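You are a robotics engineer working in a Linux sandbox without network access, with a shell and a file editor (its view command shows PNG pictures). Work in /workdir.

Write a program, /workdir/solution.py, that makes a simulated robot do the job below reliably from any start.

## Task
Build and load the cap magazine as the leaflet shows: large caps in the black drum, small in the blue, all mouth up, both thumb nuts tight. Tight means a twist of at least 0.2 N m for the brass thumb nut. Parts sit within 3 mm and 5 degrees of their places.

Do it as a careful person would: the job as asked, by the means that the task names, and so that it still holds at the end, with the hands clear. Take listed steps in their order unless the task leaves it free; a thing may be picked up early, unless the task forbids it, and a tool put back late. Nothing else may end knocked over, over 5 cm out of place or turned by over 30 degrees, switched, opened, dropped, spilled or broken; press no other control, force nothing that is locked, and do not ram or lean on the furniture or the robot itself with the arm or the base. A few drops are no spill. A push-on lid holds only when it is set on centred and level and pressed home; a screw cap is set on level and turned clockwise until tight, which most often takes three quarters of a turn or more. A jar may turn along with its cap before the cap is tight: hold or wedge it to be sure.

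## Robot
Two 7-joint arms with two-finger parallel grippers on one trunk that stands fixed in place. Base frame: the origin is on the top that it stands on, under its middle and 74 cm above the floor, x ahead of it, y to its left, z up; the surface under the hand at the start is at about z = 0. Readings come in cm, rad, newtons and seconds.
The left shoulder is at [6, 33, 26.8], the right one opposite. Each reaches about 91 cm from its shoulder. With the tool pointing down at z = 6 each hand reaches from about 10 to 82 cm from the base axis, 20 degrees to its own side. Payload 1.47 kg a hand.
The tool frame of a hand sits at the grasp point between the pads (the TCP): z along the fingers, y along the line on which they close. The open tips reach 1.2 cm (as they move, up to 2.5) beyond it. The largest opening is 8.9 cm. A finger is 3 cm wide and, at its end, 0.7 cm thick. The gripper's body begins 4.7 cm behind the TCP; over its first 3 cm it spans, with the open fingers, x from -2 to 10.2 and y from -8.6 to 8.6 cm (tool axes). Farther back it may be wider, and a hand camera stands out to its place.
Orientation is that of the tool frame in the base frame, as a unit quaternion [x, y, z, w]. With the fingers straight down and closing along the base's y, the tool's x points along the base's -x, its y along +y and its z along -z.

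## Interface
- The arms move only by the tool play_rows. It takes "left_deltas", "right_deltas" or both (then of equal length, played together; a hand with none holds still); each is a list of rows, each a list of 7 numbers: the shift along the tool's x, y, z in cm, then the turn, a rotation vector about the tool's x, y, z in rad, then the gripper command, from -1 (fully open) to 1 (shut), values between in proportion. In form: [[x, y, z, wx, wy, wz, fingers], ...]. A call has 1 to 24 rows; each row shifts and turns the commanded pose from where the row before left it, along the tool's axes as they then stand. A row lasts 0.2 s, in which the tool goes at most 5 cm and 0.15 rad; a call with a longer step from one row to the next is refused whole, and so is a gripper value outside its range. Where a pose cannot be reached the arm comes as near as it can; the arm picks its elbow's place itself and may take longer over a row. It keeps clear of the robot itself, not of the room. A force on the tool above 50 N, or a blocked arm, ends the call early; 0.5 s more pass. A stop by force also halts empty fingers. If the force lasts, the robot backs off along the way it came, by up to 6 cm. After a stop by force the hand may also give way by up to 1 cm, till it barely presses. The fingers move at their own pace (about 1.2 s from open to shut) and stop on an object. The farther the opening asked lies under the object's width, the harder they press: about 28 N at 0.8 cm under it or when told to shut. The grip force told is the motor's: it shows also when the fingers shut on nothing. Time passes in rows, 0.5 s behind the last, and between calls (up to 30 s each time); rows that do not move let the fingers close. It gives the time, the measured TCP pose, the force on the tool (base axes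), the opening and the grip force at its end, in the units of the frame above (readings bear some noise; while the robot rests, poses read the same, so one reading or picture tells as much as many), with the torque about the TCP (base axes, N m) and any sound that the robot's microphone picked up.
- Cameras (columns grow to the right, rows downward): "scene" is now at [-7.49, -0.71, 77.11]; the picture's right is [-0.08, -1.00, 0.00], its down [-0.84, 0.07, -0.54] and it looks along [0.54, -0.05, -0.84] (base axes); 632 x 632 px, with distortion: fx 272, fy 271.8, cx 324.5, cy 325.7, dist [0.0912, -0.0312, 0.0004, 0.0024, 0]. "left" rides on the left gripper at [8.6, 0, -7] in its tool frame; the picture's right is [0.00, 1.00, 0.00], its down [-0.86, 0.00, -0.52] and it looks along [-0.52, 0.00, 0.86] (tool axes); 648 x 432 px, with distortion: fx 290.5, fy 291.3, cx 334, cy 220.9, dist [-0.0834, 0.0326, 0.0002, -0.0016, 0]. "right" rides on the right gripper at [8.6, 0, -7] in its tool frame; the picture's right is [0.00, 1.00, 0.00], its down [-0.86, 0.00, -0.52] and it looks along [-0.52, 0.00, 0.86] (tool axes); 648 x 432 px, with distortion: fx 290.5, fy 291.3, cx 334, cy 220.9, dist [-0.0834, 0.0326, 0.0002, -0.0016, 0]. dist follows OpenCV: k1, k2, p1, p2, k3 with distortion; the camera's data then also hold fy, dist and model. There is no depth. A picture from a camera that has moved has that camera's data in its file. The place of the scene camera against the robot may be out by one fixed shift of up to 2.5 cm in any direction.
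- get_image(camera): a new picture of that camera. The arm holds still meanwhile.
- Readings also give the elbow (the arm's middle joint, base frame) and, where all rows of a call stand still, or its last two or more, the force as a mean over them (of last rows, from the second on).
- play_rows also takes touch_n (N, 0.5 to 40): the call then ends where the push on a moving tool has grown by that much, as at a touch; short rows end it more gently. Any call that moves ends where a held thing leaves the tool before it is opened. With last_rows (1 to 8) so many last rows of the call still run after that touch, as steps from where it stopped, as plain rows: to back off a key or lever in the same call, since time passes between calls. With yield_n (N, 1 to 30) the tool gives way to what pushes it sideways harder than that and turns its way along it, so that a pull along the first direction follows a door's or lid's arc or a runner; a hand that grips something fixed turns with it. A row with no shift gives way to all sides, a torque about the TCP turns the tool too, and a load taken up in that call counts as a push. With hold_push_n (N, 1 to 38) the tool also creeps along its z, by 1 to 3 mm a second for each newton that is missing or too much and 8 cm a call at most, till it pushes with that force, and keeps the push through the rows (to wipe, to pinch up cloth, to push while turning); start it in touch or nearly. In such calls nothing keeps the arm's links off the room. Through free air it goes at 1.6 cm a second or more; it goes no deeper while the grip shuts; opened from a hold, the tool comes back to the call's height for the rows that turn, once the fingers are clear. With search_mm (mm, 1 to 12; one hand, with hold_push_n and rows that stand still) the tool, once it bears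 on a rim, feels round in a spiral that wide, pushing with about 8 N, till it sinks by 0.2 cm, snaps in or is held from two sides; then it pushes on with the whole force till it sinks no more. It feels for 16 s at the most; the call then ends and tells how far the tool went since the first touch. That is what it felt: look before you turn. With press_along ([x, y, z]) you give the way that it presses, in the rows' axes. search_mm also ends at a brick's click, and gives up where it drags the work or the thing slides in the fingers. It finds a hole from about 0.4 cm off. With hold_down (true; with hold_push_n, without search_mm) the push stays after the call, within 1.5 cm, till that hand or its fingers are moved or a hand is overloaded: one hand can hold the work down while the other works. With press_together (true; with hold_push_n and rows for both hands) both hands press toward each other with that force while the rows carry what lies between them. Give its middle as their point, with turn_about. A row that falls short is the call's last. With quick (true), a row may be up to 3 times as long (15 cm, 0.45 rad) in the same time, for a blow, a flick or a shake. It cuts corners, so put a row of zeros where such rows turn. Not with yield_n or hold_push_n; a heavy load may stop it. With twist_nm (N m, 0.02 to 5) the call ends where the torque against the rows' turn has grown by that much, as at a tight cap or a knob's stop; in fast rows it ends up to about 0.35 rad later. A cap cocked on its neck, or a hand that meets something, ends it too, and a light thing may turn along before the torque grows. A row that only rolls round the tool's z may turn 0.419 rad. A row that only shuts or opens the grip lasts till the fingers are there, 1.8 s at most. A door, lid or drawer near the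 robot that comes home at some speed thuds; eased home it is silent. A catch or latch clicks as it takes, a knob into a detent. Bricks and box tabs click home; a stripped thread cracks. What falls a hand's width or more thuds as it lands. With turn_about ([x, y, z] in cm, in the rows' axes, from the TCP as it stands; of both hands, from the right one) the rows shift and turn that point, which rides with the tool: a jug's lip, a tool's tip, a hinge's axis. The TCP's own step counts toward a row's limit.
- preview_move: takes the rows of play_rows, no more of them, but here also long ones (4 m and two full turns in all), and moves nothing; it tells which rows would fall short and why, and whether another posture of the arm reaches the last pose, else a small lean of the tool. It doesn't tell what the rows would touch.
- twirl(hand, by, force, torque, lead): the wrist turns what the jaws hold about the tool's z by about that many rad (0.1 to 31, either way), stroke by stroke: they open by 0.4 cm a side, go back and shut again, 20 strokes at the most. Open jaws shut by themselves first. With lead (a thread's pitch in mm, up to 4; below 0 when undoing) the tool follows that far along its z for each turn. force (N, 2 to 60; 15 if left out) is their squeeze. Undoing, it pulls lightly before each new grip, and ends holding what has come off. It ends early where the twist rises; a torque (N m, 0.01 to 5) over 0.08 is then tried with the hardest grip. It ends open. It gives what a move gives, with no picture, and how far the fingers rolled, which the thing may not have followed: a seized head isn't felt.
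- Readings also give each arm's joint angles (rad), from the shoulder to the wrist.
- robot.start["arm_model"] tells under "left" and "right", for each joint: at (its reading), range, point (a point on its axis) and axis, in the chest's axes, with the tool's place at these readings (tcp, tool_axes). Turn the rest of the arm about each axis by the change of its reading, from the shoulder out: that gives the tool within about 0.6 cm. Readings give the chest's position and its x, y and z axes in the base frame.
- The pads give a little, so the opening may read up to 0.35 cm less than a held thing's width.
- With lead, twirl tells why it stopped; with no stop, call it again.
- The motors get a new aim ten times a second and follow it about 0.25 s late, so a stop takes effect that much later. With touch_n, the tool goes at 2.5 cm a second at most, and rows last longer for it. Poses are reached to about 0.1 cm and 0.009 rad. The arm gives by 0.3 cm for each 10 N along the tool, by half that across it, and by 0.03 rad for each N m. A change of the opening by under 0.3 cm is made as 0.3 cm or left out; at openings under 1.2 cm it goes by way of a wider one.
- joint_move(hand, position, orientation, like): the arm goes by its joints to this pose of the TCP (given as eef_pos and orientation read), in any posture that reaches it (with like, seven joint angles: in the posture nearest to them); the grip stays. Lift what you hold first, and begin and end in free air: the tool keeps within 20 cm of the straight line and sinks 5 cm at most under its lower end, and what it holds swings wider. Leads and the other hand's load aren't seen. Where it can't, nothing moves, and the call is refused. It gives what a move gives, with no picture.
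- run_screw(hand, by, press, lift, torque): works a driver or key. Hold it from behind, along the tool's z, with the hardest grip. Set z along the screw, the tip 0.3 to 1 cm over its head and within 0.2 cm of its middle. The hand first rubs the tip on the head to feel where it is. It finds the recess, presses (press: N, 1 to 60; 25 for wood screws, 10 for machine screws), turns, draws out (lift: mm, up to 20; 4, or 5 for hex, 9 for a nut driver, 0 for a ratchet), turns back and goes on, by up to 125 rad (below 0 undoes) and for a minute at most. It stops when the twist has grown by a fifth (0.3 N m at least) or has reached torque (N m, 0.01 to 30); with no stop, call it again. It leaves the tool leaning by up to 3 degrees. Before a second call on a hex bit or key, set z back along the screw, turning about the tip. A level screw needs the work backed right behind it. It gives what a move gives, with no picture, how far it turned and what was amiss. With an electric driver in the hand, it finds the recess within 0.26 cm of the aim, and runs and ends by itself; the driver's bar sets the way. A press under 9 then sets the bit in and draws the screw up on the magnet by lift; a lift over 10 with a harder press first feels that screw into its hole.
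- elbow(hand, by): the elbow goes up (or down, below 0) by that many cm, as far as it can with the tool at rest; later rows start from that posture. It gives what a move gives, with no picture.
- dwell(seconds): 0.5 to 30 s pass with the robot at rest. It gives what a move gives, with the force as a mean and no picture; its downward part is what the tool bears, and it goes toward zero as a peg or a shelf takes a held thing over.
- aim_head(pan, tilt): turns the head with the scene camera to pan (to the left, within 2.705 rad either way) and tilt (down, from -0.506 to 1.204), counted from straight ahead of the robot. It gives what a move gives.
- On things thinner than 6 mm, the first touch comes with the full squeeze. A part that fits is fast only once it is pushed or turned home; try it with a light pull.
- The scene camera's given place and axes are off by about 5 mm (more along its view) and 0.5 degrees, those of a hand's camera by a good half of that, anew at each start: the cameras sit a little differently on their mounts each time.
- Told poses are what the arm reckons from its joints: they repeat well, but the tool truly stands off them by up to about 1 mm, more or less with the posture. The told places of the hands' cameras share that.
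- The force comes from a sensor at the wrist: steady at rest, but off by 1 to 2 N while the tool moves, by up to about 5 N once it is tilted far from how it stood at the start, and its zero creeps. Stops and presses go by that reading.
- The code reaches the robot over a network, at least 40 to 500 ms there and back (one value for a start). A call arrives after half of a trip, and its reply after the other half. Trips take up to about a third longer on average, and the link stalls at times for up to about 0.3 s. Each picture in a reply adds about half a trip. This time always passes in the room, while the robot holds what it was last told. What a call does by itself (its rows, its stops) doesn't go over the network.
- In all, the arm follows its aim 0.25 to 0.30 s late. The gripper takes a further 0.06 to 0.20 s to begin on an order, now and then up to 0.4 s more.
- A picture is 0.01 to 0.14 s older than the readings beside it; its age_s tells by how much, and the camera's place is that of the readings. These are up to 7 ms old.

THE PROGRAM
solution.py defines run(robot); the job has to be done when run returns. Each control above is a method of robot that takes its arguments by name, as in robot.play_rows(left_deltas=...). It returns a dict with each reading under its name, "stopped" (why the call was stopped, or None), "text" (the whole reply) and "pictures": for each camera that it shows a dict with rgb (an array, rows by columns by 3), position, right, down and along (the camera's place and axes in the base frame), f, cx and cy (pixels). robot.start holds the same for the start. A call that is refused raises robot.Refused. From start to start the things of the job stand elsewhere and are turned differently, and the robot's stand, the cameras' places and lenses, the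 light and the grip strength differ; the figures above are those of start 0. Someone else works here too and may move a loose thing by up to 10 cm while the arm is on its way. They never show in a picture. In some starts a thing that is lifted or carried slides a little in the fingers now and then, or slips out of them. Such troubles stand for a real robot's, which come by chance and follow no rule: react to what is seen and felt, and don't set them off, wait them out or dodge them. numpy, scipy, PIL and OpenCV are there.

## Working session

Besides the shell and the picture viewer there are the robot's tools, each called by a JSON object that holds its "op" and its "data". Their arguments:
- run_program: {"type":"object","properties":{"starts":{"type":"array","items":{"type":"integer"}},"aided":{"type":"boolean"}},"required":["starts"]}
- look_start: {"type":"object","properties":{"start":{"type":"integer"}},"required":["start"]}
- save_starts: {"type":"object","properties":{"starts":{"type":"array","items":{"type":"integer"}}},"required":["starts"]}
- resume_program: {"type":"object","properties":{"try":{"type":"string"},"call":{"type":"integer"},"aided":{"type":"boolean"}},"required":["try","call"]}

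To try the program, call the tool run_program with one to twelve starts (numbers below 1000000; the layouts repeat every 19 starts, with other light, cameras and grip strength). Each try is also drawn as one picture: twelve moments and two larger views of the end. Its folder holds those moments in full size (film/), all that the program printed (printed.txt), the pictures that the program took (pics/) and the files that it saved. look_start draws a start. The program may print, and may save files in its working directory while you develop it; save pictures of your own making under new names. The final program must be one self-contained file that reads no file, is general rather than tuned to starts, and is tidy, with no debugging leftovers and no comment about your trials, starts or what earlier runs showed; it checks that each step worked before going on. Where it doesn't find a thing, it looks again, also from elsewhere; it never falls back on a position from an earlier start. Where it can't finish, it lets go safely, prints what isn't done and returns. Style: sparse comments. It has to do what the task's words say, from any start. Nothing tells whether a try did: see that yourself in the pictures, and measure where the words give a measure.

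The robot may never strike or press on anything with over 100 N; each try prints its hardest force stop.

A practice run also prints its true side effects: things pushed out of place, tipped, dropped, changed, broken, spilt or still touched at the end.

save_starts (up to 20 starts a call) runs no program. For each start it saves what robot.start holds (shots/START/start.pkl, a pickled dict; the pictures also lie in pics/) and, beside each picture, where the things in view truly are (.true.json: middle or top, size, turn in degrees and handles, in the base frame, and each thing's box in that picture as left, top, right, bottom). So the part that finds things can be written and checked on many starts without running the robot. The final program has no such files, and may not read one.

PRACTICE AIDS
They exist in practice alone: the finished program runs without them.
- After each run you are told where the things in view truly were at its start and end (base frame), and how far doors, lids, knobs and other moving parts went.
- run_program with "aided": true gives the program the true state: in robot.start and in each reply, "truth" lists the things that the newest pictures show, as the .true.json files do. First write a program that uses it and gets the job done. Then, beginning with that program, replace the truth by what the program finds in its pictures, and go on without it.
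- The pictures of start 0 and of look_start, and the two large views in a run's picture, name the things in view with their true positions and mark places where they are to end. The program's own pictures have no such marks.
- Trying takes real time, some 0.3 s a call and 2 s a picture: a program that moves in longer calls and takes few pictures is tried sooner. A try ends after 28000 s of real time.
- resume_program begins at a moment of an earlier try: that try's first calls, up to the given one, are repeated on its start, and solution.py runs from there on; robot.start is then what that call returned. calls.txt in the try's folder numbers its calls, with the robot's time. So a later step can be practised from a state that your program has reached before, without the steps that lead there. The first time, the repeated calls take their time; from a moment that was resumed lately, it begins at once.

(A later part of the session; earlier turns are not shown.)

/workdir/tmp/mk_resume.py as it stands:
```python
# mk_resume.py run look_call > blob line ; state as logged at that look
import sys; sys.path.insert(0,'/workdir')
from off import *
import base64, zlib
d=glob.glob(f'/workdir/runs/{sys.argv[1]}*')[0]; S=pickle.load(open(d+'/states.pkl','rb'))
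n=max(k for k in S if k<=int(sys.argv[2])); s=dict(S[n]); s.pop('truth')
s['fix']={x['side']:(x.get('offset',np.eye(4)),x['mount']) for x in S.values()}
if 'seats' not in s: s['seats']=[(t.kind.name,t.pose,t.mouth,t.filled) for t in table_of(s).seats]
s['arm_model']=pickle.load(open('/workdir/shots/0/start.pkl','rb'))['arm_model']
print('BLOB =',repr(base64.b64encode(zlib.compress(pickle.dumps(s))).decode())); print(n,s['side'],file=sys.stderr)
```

```bash
cd /workdir && cat src/j_job.py src/z_dev.py
```

```text
# The job.

TWIST, THREAD_MM = 0.3, 1.25


class Assembler(Handler):

    @staticmethod
    def hover(seat):
        """The height of a part's foot over the table before it is lowered into its seat."""
        return max(seat.mouth, POST_TOP) + 0.8

    @staticmethod
    def depth(seat, floor):
        """How far down a part's foot is brought, with the finger tips floor over that."""
        return max(seat.pose[2, 3], seat.mouth + 0.1 - floor) if seat.kind in CAPS else seat.pose[2, 3] - 0.1

    @staticmethod
    def perched(pose, seat):
        """Whether a part in this pose is a nut on the tip of its stud."""
        return seat.kind is NUT and apart(pose, seat.pose) < 0.5 and pose[2, 3] > NUT_FOOT

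    def plan(self, thing, seat):
        depth = self.depth(seat, seat.kind.floor - 0.1)
        plan = None
        if thing.kind is seat.kind and thing.upright and (thing.on_table or self.perched(thing.pose, seat)):
            plan = self.plan_move(thing, raised(seat.pose, depth - seat.pose[2, 3]),
                                  TILTS[:1] if seat.kind is NUT else TILTS, self.hover(seat) - depth)
        return plan or self.plan_rescue(thing)

    def choose(self, seat):
        """A part for a seat and its plan: strays on the magazine first, then the near and easy, then what hems in."""
        parts = sorted(self.table.like(seat.kind), key=lambda t: (t.on_table, apart(t.pose, self.active.pose)))
        options = []
        for thing in parts:
            plan = self.plan(thing, seat)
            if plan and plan.cost < (2.5 if thing.on_table else 22):
                return thing, plan
            options += [(thing, plan)] * (plan is not None)
        if options:
            return min(options, key=lambda option: option[1].cost)
        for reach, thing, other in itertools.product((1.5, 3.5), parts, self.table.loose):
            if other.kind not in (HOLDER, seat.kind) and beside(thing.middle, prisms_of(other.kind, other.pose)) < reach:
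                plan = self.plan(other, seat)
                if plan:
                    return other, plan
        raise Trouble(f"there is no way to take a {seat.kind.name}")

    def push_home(self, arm, seat, end):
        """Lowers the load into its seat, feeling for the way in if it meets a rim."""
        load, kind = self.load, seat.kind
        load.pose = np.linalg.inv(arm.pose) @ fit_held(arm.look(), kind, arm.pose @ load.pose)
        floor = carried(np.linalg.inv(load.pose), box((-PAD, PAD), (0,), (tip_length(kind.width),)))[:, 2].min()
        level = raised(end, -end[2, 3]) @ np.linalg.inv(load.pose)
        inside = seat.pose[2, 3] + 0.3 if kind.period else seat.mouth - 0.17
        arm.lower(raised(level, seat.mouth + 0.35), 1.0, touch_n=5)
        arm.lower(raised(level, self.depth(seat, floor)), 0.25, touch_n=5)
        for _ in range(1 + (kind in DRUMS)):
            self.check_load(arm)
            if (arm.pose @ load.pose)[2, 3] > inside:
                arm.feel(4, 8)
        self.check_load(arm)
        if (arm.pose @ load.pose)[2, 3] > inside:
            raise Trouble(f"the {kind.name} does not go into its place")

    def twirl(self, arm, seat, way):
        """Turns a nut on (1) or off (-1) until something stops it; gives the reason."""
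        lowest = NUT.floor + tip_length(NUT.width)
        for _ in range(7):
            stopped = arm.call("twirl", hand=arm.side, by=31 * way, force=15, torque=TWIST if way > 0 else 1.0,
                               lead=THREAD_MM * way)
            arm.opening = arm.width if arm.width > NUT.width + 0.3 else NUT.width - SPARE
            if stopped:
                return stopped
            height = max(lowest, arm.pose[2, 3] - NUT_FOOT)
            arm.slide(raised(frame(place_of(seat.pose)), height) @ hand_down(yaw_of(arm.pose)))
        return ""

    def tighten(self, arm, seat):
        if "twist" not in self.twirl(arm, seat, 1) or (arm.pose @ self.load.pose)[2, 3] > NUT_FOOT + 0.45:
            self.twirl(arm, seat, -1)
            raise Trouble("the thumb nut does not run down its stud")

    def confirm(self, seats, view=None):
        """Looks, if need be from several sides, whether the parts are in their seats; empties those that fail."""
        middle = np.mean([place_of(seat.pose) for seat in seats], axis=0)
        for roll in (None, -1.6, 1.6):
            if view is None:
                arm, pose = self.lookout([self.active], middle, 20, roll)
                self.go(arm, pose)
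                view = arm.look()
            seats, view = [seat for seat in seats if not sits(view, seat)], None
            if not seats:
                return True
        for seat in seats:
            seat.filled = False
            if not seat.kind.period:
                self.table.loose.append(Thing(seat.kind, raised(seat.pose, 0.3), 0.0))
        return False

    def advance(self, seat):
        """Takes a part for a seat and mounts it, or lays it ready for that."""
        plan = self.take(*self.choose(seat), lambda thing: self.plan(thing, seat))
        arm = plan.arm
        if plan.end is None:
            self.lift(arm)
            self.set_down(arm)
            return
        if not self.perched(arm.pose @ self.load.pose, seat):
            self.lift(arm)
            self.carry(arm, raised(plan.end, self.hover(seat) - plan.end[2, 3]))
        self.push_home(arm, seat, plan.end)
        if seat.kind is NUT:
            self.tighten(arm, seat)
        seat.filled = True
        self.release(arm)
        view = arm.look()
        if seat.kind in CAPS and not sits(view, seat):
            self.steady(arm, seat, seat.mouth + 0.15 - seat.pose[2, 3], yaw_of(arm.pose))
            view = arm.look()
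        self.confirm([seat], view)

    def fill(self, seat):
        self.tried = []
        for _ in range(18):
            try:
                self.tidy()
                if seat.filled or not self.seek(seat):
                    break
                if not seat.filled:
                    self.advance(seat)
            except Trouble as trouble:
                self.troubles.append(str(trouble))
        return seat.filled

    def build(self, seats):
        """Fills seats in their order and makes sure of them."""
        for _ in range(3):
            if not all(self.fill(seat) for seat in seats):
                return False
            if self.confirm([seat for seat in seats if not seat.kind.period]):
                return True
        return False

    def work(self):
        self.survey()
        seats = self.table.seats
        under_cover = [seat.kind for seat in seats].index(COVER)
        return self.build(seats[:under_cover]) and self.build(seats[under_cover:])

    def withdraw(self):
        if self.active is not None:
            for step in (self.tidy, self.tidy, self.park):
                try:
                    step()
                except Trouble as trouble:
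                    self.troubles.append(str(trouble))

    def report(self):
        seats = self.table.seats if self.table else []
        empty = [seat.kind.name for seat in seats if not seat.filled]
        if seats and not empty:
            print("The magazine is built and loaded, and both thumb nuts are tight.")
        else:
            print(f"Not mounted: {', '.join(empty) or 'all parts'}. Last trouble: {', '.join(self.troubles[-1:])}.")


def run(robot):
    job = Assembler(robot)
    try:
        job.work()
    except Trouble as trouble:
        job.troubles.append(str(trouble))
    finally:
        job.withdraw()
        job.report()

# ---------------- development harness (not part of the final program) ----------------
import pickle, time, traceback, os
LOG = open('log.txt', 'w')
def log(*a):
    print(*a, file=LOG, flush=True)
np.set_printoptions(precision=2, suppress=True, linewidth=200)
def ps(T):
    return f"{place_of(T)} yaw {np.degrees(yaw_of(T)):.1f} tilt {np.degrees(np.arccos(np.clip(abs(T[2,2]),0,1))):.1f}"
class Proxy:
    def __init__(s, r):
        s.r = r; s.start = r.start; s.Refused = r.Refused; s.n = 0; s.truth = None; s.t = 0; s.last = None; s.t0 = time.time()
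    def __getattr__(s, name):
        def f(**kw):
            s.n += 1
            try:
                out = getattr(s.r, name)(**kw)
            except s.Refused as e:
                log(f'[{s.n}] {name} REFUSED {e}'); raise
            h = kw.get('hand') or ('left' if 'left_deltas' in kw else 'right' if 'right_deltas' in kw else None)
            opts = {k: v for k, v in kw.items() if 'deltas' not in k and k not in ('press_along', 'hand', 'position', 'orientation', 'like')}
            s.t = out.get('time_s', s.t)
            if name == 'get_image':
                s.truth = out.get('truth'); s.last = out['pictures']
                log(f'[{s.n}] picture {kw["camera"]}')
            elif name == 'preview_move':
                log(f'[{s.n}] preview', out['text'][:200].replace('\n', ' '))
            elif h:
                T = frame(out[h + '_eef_pos'], Rotation.from_quat(out[h + '_orientation']).as_rotvec())
                extra = {k: v for k, v in out.items() if not k.startswith(('left_', 'right_', 'chest', 'head', 'time_s', 'text', 'pictures', 'truth', 'stopped')) and 'joints allow' not in k}
                log(f"[{s.n}] t={s.t} {name} {h[0]} n={len(kw.get(h + '_deltas', []))} {opts or ''} {ps(T)} w={out[h + '_width']} gf={out[h + '_gripper_force']} F={out[h + '_ft_force']} q={np.array(out[h + '_joint angles']).round(1).tolist()} {('STOP ' + out['stopped']) if out['stopped'] else ''} {extra or ''}")
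            return out
        return f
NAMES = {'large weld cap': LARGE_CAP, 'small weld cap': SMALL_CAP, 'brass thumb nut': NUT, 'black drum': BLACK_DRUM, 'blue drum': BLUE_DRUM, 'clear cover': COVER, 'large cap holder': HOLDER, 'small cap holder': HOLDER}
JOB = None
def true_of(kind, pose):
    R = JOB.robot
    c = carried(pose, [(0, 0, kind.height / 2)])[0]
    L = [t for t in (R.truth or []) if NAMES.get(t['name']) is kind or (kind in CAPS and NAMES.get(t['name']) in CAPS)]
    if not L: return 'no truth'
    t = min(L, key=lambda t: np.linalg.norm(np.array(t['centre']) - c))
    dy = np.degrees(wrap(np.radians(t['yaw'] - 90) - yaw_of(pose), kind.period)) if kind.period else 0
    return f"TRUE {t['name']} d={np.array(t['centre']) - c} dyaw {dy:.1f} tilt {t['tilt']}"
def traced(owner, name, after=None, before=None):
    f = owner[name] if isinstance(owner, dict) else getattr(owner, name)
    def g(*a, **k):
        if before: before(*a, **k)
        try:
            r = f(*a, **k)
        except Trouble as e:
            if not getattr(e, 'told', 0): log(f'  TROUBLE in {name}: {e}'); e.told = 1
            raise
        if after: after(r, *a, **k)
        return r
    if isinstance(owner, dict): owner[name] = g
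    else: setattr(owner, name, g)
STATES = {}
def keep(r, arm):
    tb = JOB.table
    STATES[JOB.robot.n] = dict(side=arm.side, mount=arm.mount, offset=arm.offset, pose=arm.pose, width=arm.width, opening=arm.opening, truth=JOB.robot.truth, bench=tb.bench, leaflet=tb.leaflet,
        bare=np.packbits(tb.bare), spots=tb.spots[[0, -1]], seats=[(t.kind.name, t.pose, t.mouth, t.filled) for t in tb.seats],
        loose=[(t.kind.name, t.pose, t.quality) for t in tb.loose], mounted=[(t.kind.name, t.pose) for t in tb.mounted], load=JOB.load and (JOB.load.kind.name, JOB.load.pose))
    if KEEP: pickle.dump(STATES, open('states.pkl', 'wb'))
KEEP = True
traced(Arm, 'look', keep)
traced(globals(), 'calibrate', lambda r, sights, b: log('  calibrate', len(sights), ps(r[0]), {h: (place_of(o), place_of(m), np.degrees(turn_of(m))) for h, (o, m) in r[1].items()}, 'rms', round(r[2], 2)))
def show_table(r=None, *a):
    tb = JOB.table
    log('  leaflet', ps(tb.leaflet))
    for t in tb.loose: log('   ', t.kind.name, ps(t.pose), round(t.quality, 2))
traced(Table, 'absorb', lambda r, tb, v: log('  absorb:', [sum(t.kind is k for t in tb.loose) for k in LOOSE], 'odd', [(t.kind.name, t.middle.round(1).tolist(), round(float(t.pose[2, 2]), 1), round(t.quality, 2)) for t in tb.loose if not (t.upright and t.on_table)], 'unseen', tb.unseen.sum()))
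traced(Surveyor, 'survey', show_table)
def attach(job):
    global JOB
    JOB = job
    return job
traced(Handler, 'examine', lambda r, j, arm, th: log('  examine', r.kind.name, ps(r.pose), round(r.quality, 2), 'moved', round(float(apart(r.pose, th.pose)), 2), true_of(r.kind, r.pose)))
traced(Assembler, 'plan', lambda r, j, th, seat: log('  plan', th.kind.name, th.middle, r and (r.arm.side, round(r.cost, 2), ps(r.grasp), 'RESCUE w %.2f' % r.width if r.end is None else '')))
traced(globals(), 'fit_held', lambda r, v, k, pose: log('  held', k.name, 'fit shift', place_of(r) - place_of(pose), round(np.degrees(wrap(yaw_of(r) - yaw_of(pose))), 1), true_of(k, pose)))
traced(Assembler, 'confirm', lambda r, j, seats, view=None: log('  confirm', r, [true_of(s.kind, s.pose) for s in seats[:1]], [t['tilt'] for t in j.robot.truth or [] if len(seats) > 1]))
traced(Handler, 'steady', lambda r, j, arm, cap, *a: log('  steadied', true_of(cap.kind, cap.pose)))
traced(Handler, 'free_place', lambda r, j, arm, turn: log('  free place', turn, r is not None and ps(r)))
traced(globals(), 'find_leaning', lambda r, v, k, near: log('  leaning', k.name, ps(r.pose), round(r.quality, 2), true_of(k, r.pose)))
traced(Assembler, 'fill', before=lambda j, seat: seat.filled or log('=== fill', seat.kind.name, ps(seat.pose)))
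for _n in ('go', 'take', 'tidy', 'advance', 'seek', 'lookout'): traced(Assembler, _n)
def restore(job, blob):
    import base64, zlib
    d = pickle.loads(zlib.decompress(base64.b64decode(blob)))
    kinds = {k.name: k for k in LOOSE}
    tb = job.table = Table(d['bench'], d['bench'] @ d['leaflet'])
    tb.bare[:] = (tb.spots[:, 0] > 15) & (tb.spots[:, 0] < 75) & (abs(tb.spots[:, 1]) < 35); tb.unseen[:] = False
    tb.loose = [Thing(kinds[k], p, q) for k, p, q in d['loose']]
    tb.seats = [Seat(kinds[k], p, mouth=m, filled=f) for k, p, m, f in d['seats']]
    for arm in job.arms:
        arm.offset, arm.mount = d['fix'][arm.side]; arm.opening = arm.width
        if arm.side == d['side']: job.active = arm; arm.opening = d.get('opening', arm.width)
    job.load = d['load'] and Thing(kinds[d['load'][0]], d['load'][1])
def harness(robot, body, blob=None):
    P = Proxy(robot)
    if blob:
        import base64, zlib
        P.start = dict(robot.start, arm_model=pickle.loads(zlib.decompress(base64.b64decode(blob)))['arm_model'])
    job = attach(Assembler(P))
    try:
        if blob: restore(job, blob)
        body(job)
    except Exception:
        log(traceback.format_exc()); print(traceback.format_exc()[-600:])
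    job.withdraw()
    job.report()
    print('t', P.t, 'troubles', dict(__import__('collections').Counter(t[-75:][:40] if 'left the tool' not in t else 'slip' for t in job.troubles)))
def run(robot):
    harness(robot, lambda job: job.work())
```

```bash
cd /workdir && cat src/c_vision.py src/d_finding.py
```

```text
# Seeing.

def slides(reach, turn=0.0):
    """Ways in which a fit may shift and turn a thing that rests on a level surface."""
    return np.diag([reach, reach, 0, 0, 0, float(turn)])[[0, 1, 5] if turn else [0, 1]]


class View:
    """A picture, freed of its distortion, with the pose of its camera."""

    def __init__(self, picture):
        self.focus = np.array([picture["f"], picture["fy"]], float)
        self.centre = np.array([picture["cx"], picture["cy"]], float)
        lens = np.diag([*self.focus, 1.0])
        lens[:2, 2] = self.centre
        self.size = picture["rgb"].shape[:2]
        maps = cv2.initUndistortRectifyMap(lens, np.array(picture["dist"], float), None, lens,
                                           self.size[::-1], cv2.CV_32FC1)
        rgb = cv2.remap(picture["rgb"], *maps, cv2.INTER_CUBIC, borderMode=cv2.BORDER_REPLICATE)
        self.colour = np.log(cv2.GaussianBlur(rgb.astype(np.float32), (0, 0), 0.6) + 8)
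        axes = np.array([picture["right"], picture["down"], picture["along"]], float).T
        self.eye = self.told = frame(picture["position"], Rotation.from_matrix(axes).as_rotvec())
        self.open = np.zeros(self.size, np.float32)
        self.open[2:-2, 2:-2] = 1
        self.tints = self.redness = self.light = self.warmth = None

    def correct(self, offset, mount):
        self.eye = offset @ self.told @ mount

    def project(self, points):
        local = (points - place_of(self.eye)) @ self.eye[:3, :3]
        return local[..., :2] / np.maximum(local[..., 2:], 0.5) * self.focus + self.centre

    def ground(self, pixels, height=0.0):
        """Where the rays through these pixels meet a level plane."""
        flat = (np.asarray(pixels, float) - self.centre) / self.focus
        rays = np.concatenate([flat, np.ones_like(flat[..., :1])], -1) @ self.eye[:3, :3].T
        return place_of(self.eye) + rays * (height - self.eye[2, 3]) / np.minimum(rays[..., 2:], -1e-3)

    def scale(self, point):
        """Pixels to the centimetre at a point."""
        return self.focus[0] / max(1.0, dot(point - place_of(self.eye), self.eye[:3, 2]))

    def sample(self, image, pixels):
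        pixels = np.clip(pixels, -9, 9999).astype(np.float32)
        flat = pixels.reshape(-1, pixels.shape[-2], 2)
        return cv2.remap(image, flat, None, cv2.INTER_LINEAR).reshape(pixels.shape[:-1] + image.shape[2:])

    def shadow(self, cloud, grow=0):
        """The pixels that a convex cloud of points covers."""
        mask = np.zeros(self.size, np.uint8)
        cloud = cloud[(cloud - place_of(self.eye)) @ self.eye[:3, 2] > 0.5]
        if len(cloud) > 2:
            hull = cv2.convexHull(self.project(cloud).round().astype(np.int32))
            cv2.fillConvexPoly(mask, hull, 1)
            if grow:
                cv2.polylines(mask, [hull], True, 1, 2 * grow)
        return mask > 0

    def hide(self, clouds, grow=2):
        for cloud in clouds:
            self.open[self.shadow(cloud, grow)] = 0

    def grade(self):
        """Rates each pixel for each tint, with the table's colour as the reference."""
        warmth = self.colour[..., 0] - self.colour[..., 2]
        grid = np.mgrid[0:self.size[0]:4, 0:self.size[1]:4]
        spots = self.ground(np.stack(grid[::-1], -1))
        near = (spots[..., 0] > -5) & (spots[..., 0] < 85) & (abs(spots[..., 1]) < 50) & (self.open[::4, ::4] > 0)
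        plain = (warmth[::4, ::4] < 0.05) & (self.colour[::4, ::4, 0] > np.log(65))
        chosen = near & plain if (near & plain).sum() > 200 else np.ones_like(near)
        bluer = chosen & (warmth[::4, ::4] <= np.percentile(warmth[::4, ::4][chosen], 70))
        red, green, blue = np.moveaxis(self.colour - np.median(self.colour[::4, ::4][bluer], axis=0), -1, 0)
        warm = red - blue
        glare = cv2.dilate((warm > 0.45).astype(np.uint8), np.ones((7, 7))) * np.maximum(red - 0.1, 0)
        metal = ramp(warm + glare, 0.11, 0.56)
        yellow = ramp(green - blue - 0.6 * warm, -0.03, 0.03)
        self.redness, self.light, self.warmth = red - green, red, warm
        self.tints = {
            "metal": metal,
            "copper": metal * (1 - yellow),
            "brass": metal * yellow,
            "hollow": ramp(self.redness, 0.7, 1.1),
            "blue": ramp(-warm, 0.2, 0.5),
            "dark": ramp(2 * warm - blue, 0.55, 0.95) * (1 - ramp(warm, 0.3, 0.45)),
            "white": ramp(red + warm, 0.2, 0.5) * (1 - ramp(warm, 0.35, 0.5)),
            "table": (1 - ramp(abs(warm), 0.08, 0.2)) * (1 - ramp(abs(green), 0.5, 0.8)),
        }

    def discount(self, orange):
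        """Keeps as metal only what is not dark and, in the pixels where the base shows, paler than the base."""
        around = cv2.morphologyEx(cv2.medianBlur(self.redness, 5), cv2.MORPH_CLOSE, np.ones((41, 41)))
        keep = np.where(orange, ramp(np.minimum(around, 0.95) - self.redness, 0.08, 0.28), 1).astype(np.float32)
        keep *= ramp(self.light, -0.9, -0.55)
        for tint in ("metal", *METALS):
            self.tints[tint] = self.tints[tint] * keep
        self.tints["hollow"] = self.tints["hollow"] * ~orange

    def contour(self, pose, outlines):
        """Points along the outlines as this view sees them, and their outward normals in the picture."""
        points, normals = [], []
        for cloud in outlines:
            pixels = self.project(carried(pose, cloud))
            ring = cv2.convexHull(pixels.astype(np.float32), returnPoints=False)[:, 0]
            ring = np.append(ring, ring[0])
            sides = np.diff(pixels[ring], axis=0)
            run = np.r_[0, np.cumsum(np.linalg.norm(sides, axis=1) + 1e-9)]
            at = np.linspace(0, run[-1], int(np.clip(4 * np.sqrt(run[-1]), 20, 120)), endpoint=False)
            points.append(np.stack([np.interp(at, run, axis) for axis in cloud[ring].T], -1))
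            normals.append(unit(sides[np.searchsorted(run, at, "right") - 1])[:, ::-1] * (1, -1))
        return np.vstack(points), np.vstack(normals)

    def rate(self, poses, points, normals, image, gap):
        """How well poses put a contour on edges (0 to 1), and how much of it is in sight."""
        pixels = self.project(carried(poses, points))
        inner, outer = pixels - gap * normals, pixels + gap * normals
        seen = self.sample(self.open, inner) * self.sample(self.open, outer)
        step = self.sample(image, inner) - self.sample(image, outer)
        if image.ndim == 3:
            step = np.linalg.norm(step, axis=-1)
            step = step / (step + 0.15)
        return (step * seen).sum(-1) / (seen.sum(-1) + 0.03 * len(points)), seen.mean(-1)

    def fit(self, pose, outlines, ways, image=None, gap=1.0):
        return fit_all({self: self.colour if image is None else image}, pose, outlines, ways, gap)

    def blobs(self, mask):
        """The outlines of a mask's patches, largest first."""
        found, _ = cv2.findContours((mask * self.open > 0.5).astype(np.uint8), cv2.RETR_EXTERNAL,
                                    cv2.CHAIN_APPROX_NONE)
        return sorted((c[:, 0] for c in found if len(c) > 8), key=cv2.contourArea, reverse=True)

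    def footprint(self, blob, height):
        """Pose (long side along y) and side lengths of the rectangle around a patch."""
        corners = cv2.boxPoints(cv2.minAreaRect(self.ground(blob, height)[:, :2].astype(np.float32)))
        short, long = sorted((corners[1] - corners[0], corners[2] - corners[1]), key=np.linalg.norm)
        pose = frame((*corners.mean(0), 0), np.arctan2(-long[0], long[1]) * UP)
        return pose, np.linalg.norm(short), np.linalg.norm(long)



def rate_all(images, pose, poses, outlines, gap):
    """The mean score and share in sight of poses near a given one, over several views with an image each."""
    return np.mean([view.rate(poses, *view.contour(pose, outlines), image, gap) for view, image in images.items()], 0)


def fit_all(images, pose, outlines, ways, gap=1.0):
    """Moves a shape along the ways given (base axes, about its middle) till it lies on the edges."""
    grid = np.array(list(itertools.product((0, -0.5, 0.5, -1, 1), repeat=len(ways))))
    middle = outlines[0].mean(0)
    size = np.linalg.norm(outlines[0] - middle, axis=1).max()
    while True:
        pivot = carried(pose, [middle])[0]
        reach = (np.linalg.norm(ways[:, :3], axis=1) + size * np.linalg.norm(ways[:, 3:], axis=1)).max()
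        stride = 0.5 * reach * max(view.scale(pivot) for view in images)
        steps = grid @ ways
        poses = frame(pivot + steps[:, :3], steps[:, 3:]) @ frame(-pivot) @ pose
        scores, seen = rate_all(images, pose, poses, outlines, max(gap, 0.7 * stride))
        best = scores.argmax()
        pose, ways = poses[best], ways * 0.5
        if stride < 0.3:
            return pose, float(scores[best]), float(seen[best])

def find_base(view):
    """The orange plate, or None. Which way round it lies is left open."""
    orange = ramp(view.colour[..., 0] - view.colour[..., 2], 0.3, 0.9)
    for blob in view.blobs(orange)[:6]:
        pose, short, long = view.footprint(blob, BASE_TOP)
        if 10 < short < 17 and 22 < long < 31:
            pose, score, _ = view.fit(pose, [BASE.body], slides(1.0, 0.06), orange)
            if score > 0.35:
                return pose
    return None


def find_leaflet(view, base):
    """The base turned so that its x points to the leaflet, and the middle of the leaflet's front foot."""
    face = [LEAFLET[LEAFLET[:, 0] < LEAFLET_LEAN / 2 + 0.1]]
    fits = []
    for bench in (base, base @ yawed(np.pi)):
        for ahead, aside in itertools.product((22, 28), (-8, 0, 8)):
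            start = bench @ frame((ahead, aside, 0))
            pose, score, _ = view.fit(start, face, slides(4, 0.1), 1 - view.tints["table"], gap=1.5)
            fits.append((score, bench, pose))
    score, bench, pose = max(fits, key=lambda fit: fit[0])
    return (bench, pose) if score > 0.3 else None


def find_screws(view, bench, reach=0.3):
    """Index and measured place of each of the base's screws that shows clearly."""
    found = []
    for index, screw in enumerate(SCREWS):
        pose, score, seen = view.fit(bench @ frame(screw), [SCREW], slides(reach), -view.colour[..., 0], gap=1.3)
        if score > 0.3 and seen > 0.9 and unit(place_of(view.eye) - place_of(pose))[2] > 0.55:
            found.append((index, place_of(pose)))
    return found


def calibrate(sights, bench):
    """Adjusts the base's pose, and each hand's offset and camera mount, to sights (hand, view, screw, pixel)."""
    hands = sorted({sight[0] for sight in sights})

    def unpack(x):
        fixes = {hand: (frame((*m[6:], 0)), frame(m[:3], m[3:6])) for hand, m in zip(hands, x[3:].reshape(-1, 8))}
        return bench @ frame((x[0], x[1], 0), x[2] * UP), fixes

    def errors(x):
        pose, fixes = unpack(x)
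        out = [(x[3:].reshape(-1, 8) / (0.8, 0.8, 0.8, 0.015, 0.015, 0.015, 0.3, 0.3)).ravel()]
        for hand, view, index, pixel in sights:
            view.correct(*fixes[hand])
            out.append(view.project(carried(pose, SCREWS)[index]) - pixel)
        return np.concatenate(out)

    x = np.zeros(3 + 8 * len(hands))
    for loss in ("soft_l1", "cauchy"):
        x = least_squares(errors, x, loss=loss, f_scale=0.7, x_scale="jac").x
    return (*unpack(x), np.median(abs(errors(x))))


def fit_cover(view, knob):
    """Turns the faint pane about its knob till its outline fits."""
    poses = knob @ yawed(np.arange(0, np.pi, 0.05))
    gap = max(1.5, 0.3 * view.scale(place_of(knob)))
    pose = max(poses, key=lambda p: view.rate(p, *view.contour(p, PANE[:1]), view.colour, gap)[0])
    return view.fit(pose, PANE, slides(0.4, 0.05))


def facing(view, pose):
    return dot(pose[:3, 2], unit(place_of(view.eye) - place_of(pose)))


def hollow_match(view, kind, pose):
    """From -1 to 1: whether a cap's deep red hollow shows where this pose has its mouth."""
    hollow, body = view.tints["hollow"], view.shadow(carried(pose, kind.body)) & (view.open > 0)
    mouth = view.shadow(carried(pose, kind.edges[1]), 1) & body & (facing(view, pose) > 0.1)

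    def peak(area):
        return np.percentile(hollow[area], 88) if area.sum() > 5 else 0.0

    return (2 * peak(mouth) - 1) * ramp(facing(view, pose), 0.1, 0.5) - peak(body & ~mouth)


def fit_round(view, kinds, pixel, floor):
    """The cap or nut, upright or fallen over, that best explains a patch: score, share in sight, thing."""
    def attempt(kind, pitch, heading=0.0):
        lift = kind.radius if pitch == np.pi / 2 else kind.height / 2
        start = frame(view.ground(pixel, floor + lift)) @ yawed(heading) @ pitched(pitch)
        ways = slides(0.4 * kind.radius, 0.35 * (pitch == np.pi / 2))
        pose, score, seen = view.fit(start @ frame((0, 0, -kind.height / 2)), [kind.body], ways,
                                     view.tints["metal"], gap=1.2)
        hollow = hollow_match(view, kind, pose) if kind in CAPS else -2.0 * (pitch > 0)
        doubt = pitch * (0.035 + 0.08 * (1 - seen)) - hollow * (0.12 if hollow > 0 else 0.04)
        return (score - doubt) * (seen > 0.35), score, seen, Thing(kind, pose)

    fits = [attempt(kind, 0.0) for kind in kinds]
    if max(fit[0] for fit in fits) < 0.76:
        fits += [attempt(kind, np.pi) for kind in kinds]
        fits += [attempt(kind, np.pi / 2, heading) for kind in kinds for heading in np.arange(6) * np.pi / 3]
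    return max(fits, key=lambda fit: fit[0])[1:]


def fit_flat(view, kind, pixel, floor):
    """A drum, a holder or the cover's knob fitted to a patch: score, share in sight, thing."""
    lift = 2.0 if kind is COVER else 1.0
    start = frame(view.ground(pixel, floor + lift) - lift * UP)
    ways = slides(0.4 * kind.radius, 0.4 * (kind is HOLDER))
    fits = [view.fit(start @ yawed(yaw), [kind.body], ways, view.tints[kind.tint], gap=1.2)
            for yaw in np.arange(4 if kind is HOLDER else 1) * np.pi / 4]
    pose, score, seen = max(fits, key=lambda fit: fit[1] * (fit[2] > 0.55))
    return score, seen, Thing(kind, pose)


def identify(view, kinds, pixel, depth, floor):
    """The thing on a floor that best explains a patch around a pixel, with depth pixels to the patch's edge."""
    spot = view.ground(pixel, floor + 1)
    size = depth / view.scale(spot)
    core = pixel + depth * box((-0.6, -0.3, 0, 0.3, 0.6), (-0.6, -0.3, 0, 0.3, 0.6), (0,))[:, :2]
    if kinds[0].tint in METALS:
        tint = max(METALS, key=lambda name: view.sample(view.tints[name], core).sum())
        kinds = [kind for kind in kinds if kind.tint == tint and 0.45 < size / kind.radius < 3]
        bright = np.median(view.sample(view.warmth, core)) > 0.3 + 0.2 * (floor > 0)
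        fits = [fit_round(view, kinds, pixel, floor)] if kinds and bright else []
    else:
        fits = [fit_flat(view, kind, pixel, floor) for kind in kinds if 0.35 < size / kind.radius < 1.5]
    score, seen, thing = max(fits, key=lambda fit: fit[0], default=(0, 0, None))
    if seen < 0.55 or score < (0.33 if floor else 0.42):
        return None
    rim = view.project(lathe((thing.kind.radius + 1.8, 0), at=thing.middle))
    if not floor and (view.sample(view.tints["table"], rim) * view.sample(view.open, rim)).mean() < 0.25:
        return None
    if thing.kind is COVER:
        thing.pose, outline, _ = fit_cover(view, thing.pose)
        if outline < 0.33:
            return None
    thing.quality = score * seen * min(1.0, view.scale(spot) / 14)
    return thing


def find_things(view, kinds, floor_under):
    """The things of these kinds in a view; floor_under gives a pixel's floor, or None to pass it over."""
    things = []
    for tint in ("metal", "blue", "dark", "white"):
        wanted = [kind for kind in kinds if kind.tint == tint or tint == "metal" and kind.tint in METALS]
        for blob in view.blobs(view.tints[tint]) if wanted else ():
            spot = view.ground(blob.mean(0))
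            if np.linalg.norm(spot - place_of(view.eye)) > 60 or cv2.contourArea(blob) < 0.4 * view.scale(spot) ** 2:
                continue
            patch = cv2.fillPoly(np.zeros(view.size, np.uint8), [blob], 1)
            for _ in range(3):
                depth = cv2.distanceTransform(np.pad(patch, 1), cv2.DIST_L2, 5)[1:-1, 1:-1]
                peak = np.array(np.unravel_index(depth.argmax(), depth.shape)[::-1], float)
                core = np.argwhere(depth > 0.8 * depth.max())[:, ::-1]
                pixel = core[np.linalg.norm(core - peak, axis=1) <= depth.max()].mean(0) if len(core) else peak
                floor = floor_under(pixel) if depth.max() > 2 else None
                thing = None if floor is None else identify(view, wanted, pixel, depth.max(), floor)
                if thing is None:
                    break
                things.append(thing)
                patch[view.shadow(carried(thing.pose, thing.kind.body), 2)] = 0
    return things


def fit_leaning(shades, kind, pose):
    """Fits a drum or the cover with any lean and turn, from a pose that has its body about right."""
    colours = {view: view.colour for view in shades}
    shifts, turns = np.split(np.eye(6), 2)
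    pose = fit_all(shades, pose, [kind.body], shifts * kind.radius ** 0.5 * 0.6, 1.5)[0]
    pivot, steps = carried(pose, [kind.body.mean(0)])[0], np.linspace(-0.6, 0.6, 9)
    leans = frame(pivot, box(steps, steps, (0,))) @ frame(-pivot)
    if kind is COVER:
        starts = pose @ yawed(np.arange(0, np.pi, 0.06))
        scores = np.array([rate_all(colours, start, leans @ start, PANE[:1], 4.0)[0] for start in starts])
        start, lean = np.unravel_index(scores.argmax(), scores.shape)
        pose = leans[lean] @ starts[start]
    else:
        for _ in range(2):
            pose = fit_all(shades, pose, [kind.body], np.vstack([0.6 * shifts, 0.4 * turns[:2]]), 1.5)[0]
        poses = pose @ yawed(np.linspace(0, kind.period, 15))
        pose = max(poses, key=lambda p: rate_all(colours, p, p, kind.edges[1:], 2.5)[0])
    for ways in (0.08 * turns, 0.3 * shifts, 0.04 * turns, 0.15 * shifts):
        pose, score, seen = fit_all(colours, pose, kind.edges, ways)
    return pose, score * (seen > 0.5)


def find_leaning(views, kind, near):
    """A drum or the cover that has fallen near a place, onto whatever it may be, as several views show it."""
    for view in views:
        view.grade()
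    shades = {view: view.tints[kind.tint] for view in views}
    steps = np.arange(-15, 15, 0.6 if kind is COVER else 1.5)
    poses = frame(near + box(steps, steps, np.arange(0, 6.5, 1.5)))
    scores, seen = rate_all(shades, frame(near), poses, [kind.body], 0.7 * np.diff(steps)[0] * views[0].scale(near))
    scores, fits = scores * (seen > 0.55), []
    for _ in range(4 if kind is COVER else 1):
        start = poses[scores.argmax()]
        scores[apart(poses, start) < 2] = 0
        fits.append(fit_leaning(shades, kind, start))
    pose, score = max(fits, key=lambda fit: fit[1])
    return Thing(kind, pose, score)


def fit_level(view, kind, pose):
    """Fits a thing closely by sliding and turning it on what it rests on; gives its pose and score."""
    if kind in DRUMS:
        poses = pose @ yawed(np.linspace(-0.5, 0.5, 15) * kind.period)
        pose = max(poses, key=lambda p: view.rate(p, *view.contour(p, kind.edges[1:]), view.colour, 2.5)[0])
    side = facing(view, pose)
    edges = kind.edges if side > 0.3 else kind.edges[:1] + kind.under * int(side < -0.3)
    turn = 0.04 if kind.period else 0.12 * (abs(pose[2, 2]) < 0.5)
    pose, score, seen = view.fit(pose, edges, slides(0.2, turn))
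    return pose, score * (seen > 0.4)


def refine(view, thing):
    """A thing's pose and score after a close fit; a nut may turn out to stand the other way up."""
    poses = [thing.pose]
    if thing.kind is NUT and abs(thing.pose[2, 2]) > 0.5:
        flipped = thing.pose @ frame((0, 0, NUT.height)) @ pitched(np.pi)
        poses.append(view.fit(flipped, [NUT.body], slides(0.5), view.tints["metal"], gap=1.2)[0])
    return max((fit_level(view, thing.kind, pose) for pose in poses), key=lambda fit: fit[1])


def fit_held(view, kind, pose):
    """Where a thing sits between the pads, in which it may have slid or turned."""
    ways = np.array([(0, 0, 0.5, 0, 0, 0)] + [(0, 0, 0, 0, 0, 0.08)] * (kind.period > 0))
    found, score, _ = view.fit(pose, kind.edges, ways)
    before, _ = view.rate(pose, *view.contour(pose, kind.edges), view.colour, 1.0)
    return found if score > max(0.35, before + 0.1 * (kind in CAPS)) and found[2, 3] < pose[2, 3] + 0.2 else pose


def gleams(view, kind, pose):
    """Whether the top of a cap or a nut in this pose shows as metal."""
    if view.tints is None:
        view.grade()
    ring = view.project(carried(pose, lathe((0.6 * kind.radius, kind.height))))
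    return view.sample(view.tints["brass" if kind is NUT else "metal"], ring).mean() > 0.5


def sits(view, seat, within=0.25):
    """Whether a view shows a part in its seat."""
    kind = seat.kind
    if kind in CAPS:
        pose, score, seen = view.fit(seat.pose, [lathe((kind.radius, kind.height)), kind.edges[1]], slides(0.2))
        score *= seen > 0.6 and gleams(view, kind, pose)
    else:
        pose, score = fit_level(view, kind, seat.pose)
    turn = wrap(yaw_of(pose) - yaw_of(seat.pose), kind.period) if kind.period else 0.0
    return score > kind.clear and apart(pose, seat.pose) < within and abs(turn) < 0.07
```

```bash
cd /workdir && cat tmp/mock.py && cat tmp/e_probe.py | head -60 && cat tmp/mk.sh && ls runs | tail -30
```

```text
# kinematic mock: python tmp/mock.py layouts(comma) [drop probability] [seed] [v]
import sys, pickle, glob, time, traceback, io, os
import numpy as np
G={}
for f in sorted(glob.glob('/workdir/src/[a-y]_*.py')): exec(compile(open(f).read(),f,'exec'),G)
globals().update({k:v for k,v in G.items() if not k.startswith('__')})
np.set_printoptions(precision=2,suppress=True,linewidth=170)
L=pickle.load(open('/workdir/tmp/layouts.pkl','rb')); KINDS={k.name:k for k in LOOSE}
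V=len(sys.argv)>4
def say(*a):
    if V: print(*a)
GRAY=np.full((432,648,3),(120,130,135),np.uint8)
class Robot:
    class Refused(Exception): pass
    def __init__(s,n,p,seed):
        st=pickle.load(open(f'/workdir/shots/{n}/start.pkl','rb')); st.pop('pictures',None)
        s.start=st; s.p=p; s.rng=np.random.default_rng(seed+100*n); s.t=0; s.calls=0
        s.kin={h:Arm(s,h,{}) for h in SHOULDERS}
        s.q={h:np.array(st[h+'_joint angles']) for h in SHOULDERS}; s.w={h:8.8 for h in SHOULDERS}
        s.world=Table(L[n]['bench'],L[n]['leaflet']); s.world.loose=[Thing(KINDS[k],P.copy()) for k,P in L[n]['things']]; s.world.lay_out(1)
        s.held=None; s.events=[]; s.mingap=9; s.cpu=time.process_time(); s.think=0
    def tool(s,h): return s.kin[h].chain(s.q[h])[2]
    def reply(s,stopped=None,**more):
        out=dict(stopped=stopped,time_s=s.t,**more); s.calls+=1; s.t+=0.5
        for h in SHOULDERS:
            T=s.tool(h); out.update({h+'_eef_pos':place_of(T).tolist(),h+'_orientation':Rotation.from_matrix(T[:3,:3]).as_quat().tolist(),h+'_width':s.w[h],h+'_joint angles':s.q[h].tolist()})
        s.cpu=time.process_time(); return out
    def enter(s): s.think+=time.process_time()-s.cpu
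    def check(s,h,path):
        o='left' if h=='right' else 'right'
        ob=np.array([(x,y,0,0,0,r,z-r,z+r) for x,y,z,r in s.kin[o].balls(s.q[o],8.8) if r>1.5])
        g=Mover.gaps(s.kin[h],path,s.w[h],np.vstack([s.world.obstacles(),ob])).min()
        if g<-0.12 and s.held is None or g<-0.5: s.events.append(f'COLLISION {g:.2f} {h} at {place_of(s.tool(h))}'); say(s.events[-1])
    def settle(s,th,fell=False):
        for seat in s.world.seats:
            if seat.kind is th.kind and not seat.filled and apart(seat.pose,th.pose)<.25 and th.pose[2,3]<seat.mouth and th.upright: seat.filled=True; return
        c=th.middle; k=th.kind
        if fell: c=c+np.r_[s.rng.normal(0,1.2,2),0]
        how=s.rng.integers(3) if fell and k is NUT else -1
        if how==2: th.pose=frame(th.middle)@pitched(np.pi)@frame((0,0,-.9))
        if how==0: th.pose=frame(th.middle)@frame((0,0,-.9))
        if fell and k in CAPS or how==1 or abs(th.pose[2,2])<.5:
            hd=s.rng.uniform(0,7) if fell else np.arctan2(th.pose[1,2],th.pose[0,2]); P=frame((0,0,k.radius))@yawed(hd)@pitched(np.pi/2)@frame((0,0,-k.height/2))
        elif th.pose[2,2]>0: P=yawed(yaw_of(th.pose))
        else: P=frame((0,0,k.height))@pitched(np.pi)
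        for i in range(300):
            at=c*(1,1,0)+np.r_[s.rng.normal(0,.05*i,2),0]; pts=carried(frame(at)@P,k.shell)
            if beside(pts,s.world.obstacles()).min()>(.05 if fell else -.1): th.pose=frame(at)@P; break
            if k in CAPS and beside(at,prisms_of(BASE,s.world.bench))<0 and beside(pts,[p for m in s.world.mounted for p in prisms_of(m.kind,m.pose)]+[(*place_of(p)[:2],0,0,0,.8,0,0) for p in s.world.posts]).min()>0.05:
                th.pose=frame(at+1.4*UP)@P; break
        if not fell and i>0: s.events.append(f'bad set-down {k.name}')
        s.world.loose.append(th)
    def fingers(s,h,g):
        want=4.44*(1-g)-.04; T=s.tool(h)
        if s.held and s.held[0]==h:
            if want>s.w[h]+.1: th=s.held[1]; th.pose=T@s.held[2]; s.held=None; s.settle(th); s.w[h]=want; s.t+=.5
            return
        if want<s.w[h]-.1:
            for th in s.world.loose:
                m=carried(np.linalg.inv(T),[th.middle])[0]
                if abs(m[0])<2.3 and abs(m[1])<.5 and -1<m[2]<3.6:
                    wd=th.kind.height if abs(dot(th.pose[:3,2],T[:3,1]))>.7 else th.kind.width
                    if want<wd: s.world.loose.remove(th); s.held=(h,th,np.linalg.inv(T)@th.pose); s.w[h]=wd-.03; s.t+=.7; s.fuse=s.rng.integers(2,14) if s.rng.random()<s.p and th.kind.name in os.environ.get('ONLY',th.kind.name) else -1; return
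        s.t+=abs(want-s.w[h])/7; s.w[h]=want
    def slip(s,h):
        if s.held and s.held[0]==h:
            s.fuse-=1
            if s.fuse==0:
                th=s.held[1]; th.pose=s.tool(h)@s.held[2]; s.held=None; s.settle(th,True); s.w[h]=th.kind.width-.9; s.events.append('drop '+th.kind.name); say('   DROP',th.kind.name,th.middle); return True
    def play_rows(s,left_deltas=None,right_deltas=None,**o):
        s.enter(); h='left' if left_deltas else 'right'; rows=np.array(left_deltas or right_deltas)
        if len(rows)>24 or np.linalg.norm(rows[:,:3],axis=1).max()>5 or np.linalg.norm(rows[:,3:6],axis=1).max()>.15: raise s.Refused('row too long')
        T=s.tool(h); path=[]; stopped=None
        for r in rows:
            s.fingers(h,r[6]); new=T@frame(r[:3],r[3:6]); s.t+=max(.2,np.linalg.norm(r[:3])/2.5*('touch_n' in o))
            if 'touch_n' in o and s.held and Thing(s.held[1].kind,new@s.held[2]).bottom<-.12: stopped='force on the tool changed'; break
            q=s.kin[h].track(s.q[h],np.concatenate([line(T,new,1.0),[new]]))
            if q is None: s.events.append(f'SHORT {h} {place_of(new)}'); say(s.events[-1]); break
            s.q[h]=q[-1]; T=new; path.append(q[-1])
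            if np.linalg.norm(r[:3])>.3 and s.slip(h): stopped='the held thing left the tool'; break
        if path: s.check(h,np.array(path))
        return s.reply(stopped)
    def joint_move(s,hand,position,orientation,like):
        s.enter(); goal=frame(position,Rotation.from_quat(orientation).as_rotvec()); q=s.kin[hand].track(np.array(like),[goal]*4)
        if q is None or s.rng.random()<.03: raise s.Refused('no way')
        if s.table_known: s.check(hand,np.linspace(s.q[hand],q[-1],20))
        s.t+=1+abs(q[-1]-s.q[hand]).max(); s.q[hand]=q[-1]; return s.reply()
    table_known=False
    def preview_move(s,**k): s.t+=.4; return dict(text='ok')
    def twirl(s,hand,by,**o):
        s.enter(); T=s.tool(hand); s.q[hand]=s.kin[hand].track(s.q[hand],[raised(T,4.6-(T@s.held[2])[2,3])]*3)[-1]
        s.fingers(hand,.07); s.t+=130; return s.reply('the twist at the wrist rose')
    def get_image(s,camera):
        s.enter(); E=s.tool(camera)@frame(CAMERA); R=E[:3,:3]; s.t+=.3
        return s.reply(pictures={camera:dict(rgb=GRAY,f=290.,fy=290.,cx=330.,cy=220.,dist=[0]*5,position=place_of(E),right=R@(0,1,0),down=R@unit(np.array((-.86,0,-.52))),along=R@unit(np.array((-.52,0,.86))))})
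R=None
def visible(view,t):
    ray=t.middle-place_of(view.eye)
    return np.linalg.norm(ray)<52 and ray@view.eye[:3,2]>3 and view.sample(view.open,view.project(carried(t.pose,t.kind.body))).mean()>.6
G['find_things']=lambda view,kinds,floor:[Thing(t.kind,t.pose.copy(),.6) for t in R.world.loose if t.kind in kinds and visible(view,t) and floor(view.project(t.middle)) is not None and (floor(view.project(t.middle))>0)!=t.on_table]
def fake_refine(view,thing):
    c=[t for t in R.world.loose if t.kind is thing.kind and np.linalg.norm(t.middle-thing.middle)<.3]
    return (c[0].pose.copy(),.8) if c else (thing.pose,.1)
G['gleams']=lambda *a:False
G['find_leaning']=lambda views,kind,near:next((Thing(kind,t.pose.copy(),.7) for t in R.world.loose if t.kind is kind),Thing(kind,frame(near),0))
G['refine']=fake_refine; G['fit_held']=lambda v,k,p:p
G['sits']=lambda v,seat,*a:any(s.filled and s.kind is seat.kind and apart(s.pose,seat.pose)<.1 for s in R.world.seats)
View.discount=lambda s,o:None
Table.is_gone=staticmethod(lambda view,t:visible(view,t) and not any(x.kind is t.kind and np.linalg.norm(x.middle-t.middle)<.5 for x in R.world.loose))
def fb(s): R.table_known=True; return Table(R.world.bench,R.world.bench@R.world.leaflet)
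Surveyor.find_bench=fb; Surveyor.read_labels=lambda s,v:1
View.fit=lambda s,pose,*a,**k:(pose,.9,1)
G['find_screws']=lambda v,b:[(i,p) for i,p in enumerate(carried(b,SCREWS))]
G['calibrate']=lambda sights,b:(b,{h:(np.eye(4),np.eye(4)) for h in SHOULDERS},.1)
def trace(cls,name,f):
    old=getattr(cls,name)
    def g(*a,**k):
        r=old(*a,**k); f(r,*a); return r
    setattr(cls,name,g)
PL=[]
trace(Handler,'take',lambda r,j,th,*a:(PL.append((r.cost,th.kind.name,r.end is None)),say(f't={R.t:.0f} take',th.kind.name,th.middle,r.arm.side,f'cost {r.cost:.1f} tilt {np.degrees(np.arccos(min(1,-r.grasp[2,2]))):.0f}','RESCUE %.1f'%r.width if r.end is None else '')))
_init=Trouble.__init__
def ti(s,m): _init(s,m); say('   trouble:',m)
Trouble.__init__=ti
def one(n,p,seed):
    global R
    R=Robot(n,p,seed); job=Assembler(R); PL.clear(); t0=time.time()
    try: job.work()
    except Trouble as e: job.troubles.append('FATAL '+str(e))
    except Exception: traceback.print_exc()
    job.withdraw()
    import collections
    print(n,'OK  ' if all(s.filled for s in R.world.seats) else 'FAIL '+str([s.kind.name for s in R.world.seats if not s.filled][:1]),f't={R.t:.0f} think={R.think:.0f} calls={R.calls} takes={len(PL)} rescues={sum(p[2] for p in PL)} maxcost={max([p[0] for p in PL] or [0]):.1f}',dict(collections.Counter(t[:50] for t in job.troubles if 'left the tool' not in t)),[e for e in R.events if not e.startswith('drop')][:4],'drops',sum(e.startswith('drop') for e in R.events),flush=True)
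    return job
if __name__=='__main__':
    ns=range(19) if sys.argv[1]=='all' else [int(x) for x in sys.argv[1].split(',')]
    for n in ns: one(n,float(sys.argv[2]) if len(sys.argv)>2 else 0,int(sys.argv[3]) if len(sys.argv)>3 else 0)
def body(job):
    R = job.robot; L, Rt = job.arms
    job.fold_arms(); job.table = job.find_bench()
    probes = []
    def hold(tilt, spin):
        offset = np.sign(tilt) * (PAD - 0.75 / np.sin(abs(tilt)))
        return frame(0.85 * UP) @ hand_down(spin, tilt) @ frame((-offset, 0, -2.51))
    for arm, other in ((Rt, L), (L, Rt)):
        other.swing(job.parking(other)[0])
        arm.swing(frame((30, -12, 16)) @ hand_down(-2.2 if arm is Rt else 2.2)); arm.grip(2.2)
        for at in ((2.6, -24.5, 0), (10.1, -25, 0)):
            straight = np.arctan2(-33 - at[1], 6 - at[0])
            for tilt in (0.4, 0.55, 0.7, -0.7, -0.85, -1.0):
                for off in np.arange(-75, 76, 15):
                    P = frame(at) @ hold(tilt, straight + np.radians(off) + np.pi * (tilt < 0))
                    if posture(arm.side, P)[1] < -1.2 and arm is L: continue
                    try: r = R.r.preview_move(**{arm.side + '_deltas': arm.rows(P[None])})
                    except R.Refused as e: log('refused', e); continue
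                    probes.append((arm.side, at, tilt, off, P, r['text']))
        arm.swing(job.folded(arm, 0.0)); other.swing(job.folded(other, 0.0))
    pickle.dump(probes, open('probes.pkl', 'wb'))
    job.active = None
def run(robot):
    harness(robot, body)
mk () {  # mk RUN CALL "body"
 ( python tmp/mk_resume.py $1 $2; cat tmp/drop_body.py; echo "def body(job):"; echo "    S = job.table.seats"; echo "    $3"; echo "def run(robot):"; echo "    harness(robot, body, BLOB)" ) > tmp/e_res.py; ./build.sh tmp/e_res.py
}
008_start8
009_start5
010_start8
011_start8
012_start13
013_start13
014_start5
015_start12
016_start15
017_start13
018_start7
019_start7
020_start50
020_start53
021_start53
022_start7
023_start54
023_start57
023_start58
023_start65
024_start78
024_start79
024_start80
024_start82
024_start85
024_start86
024_start87
024_start90
024_start93
024_start94
```

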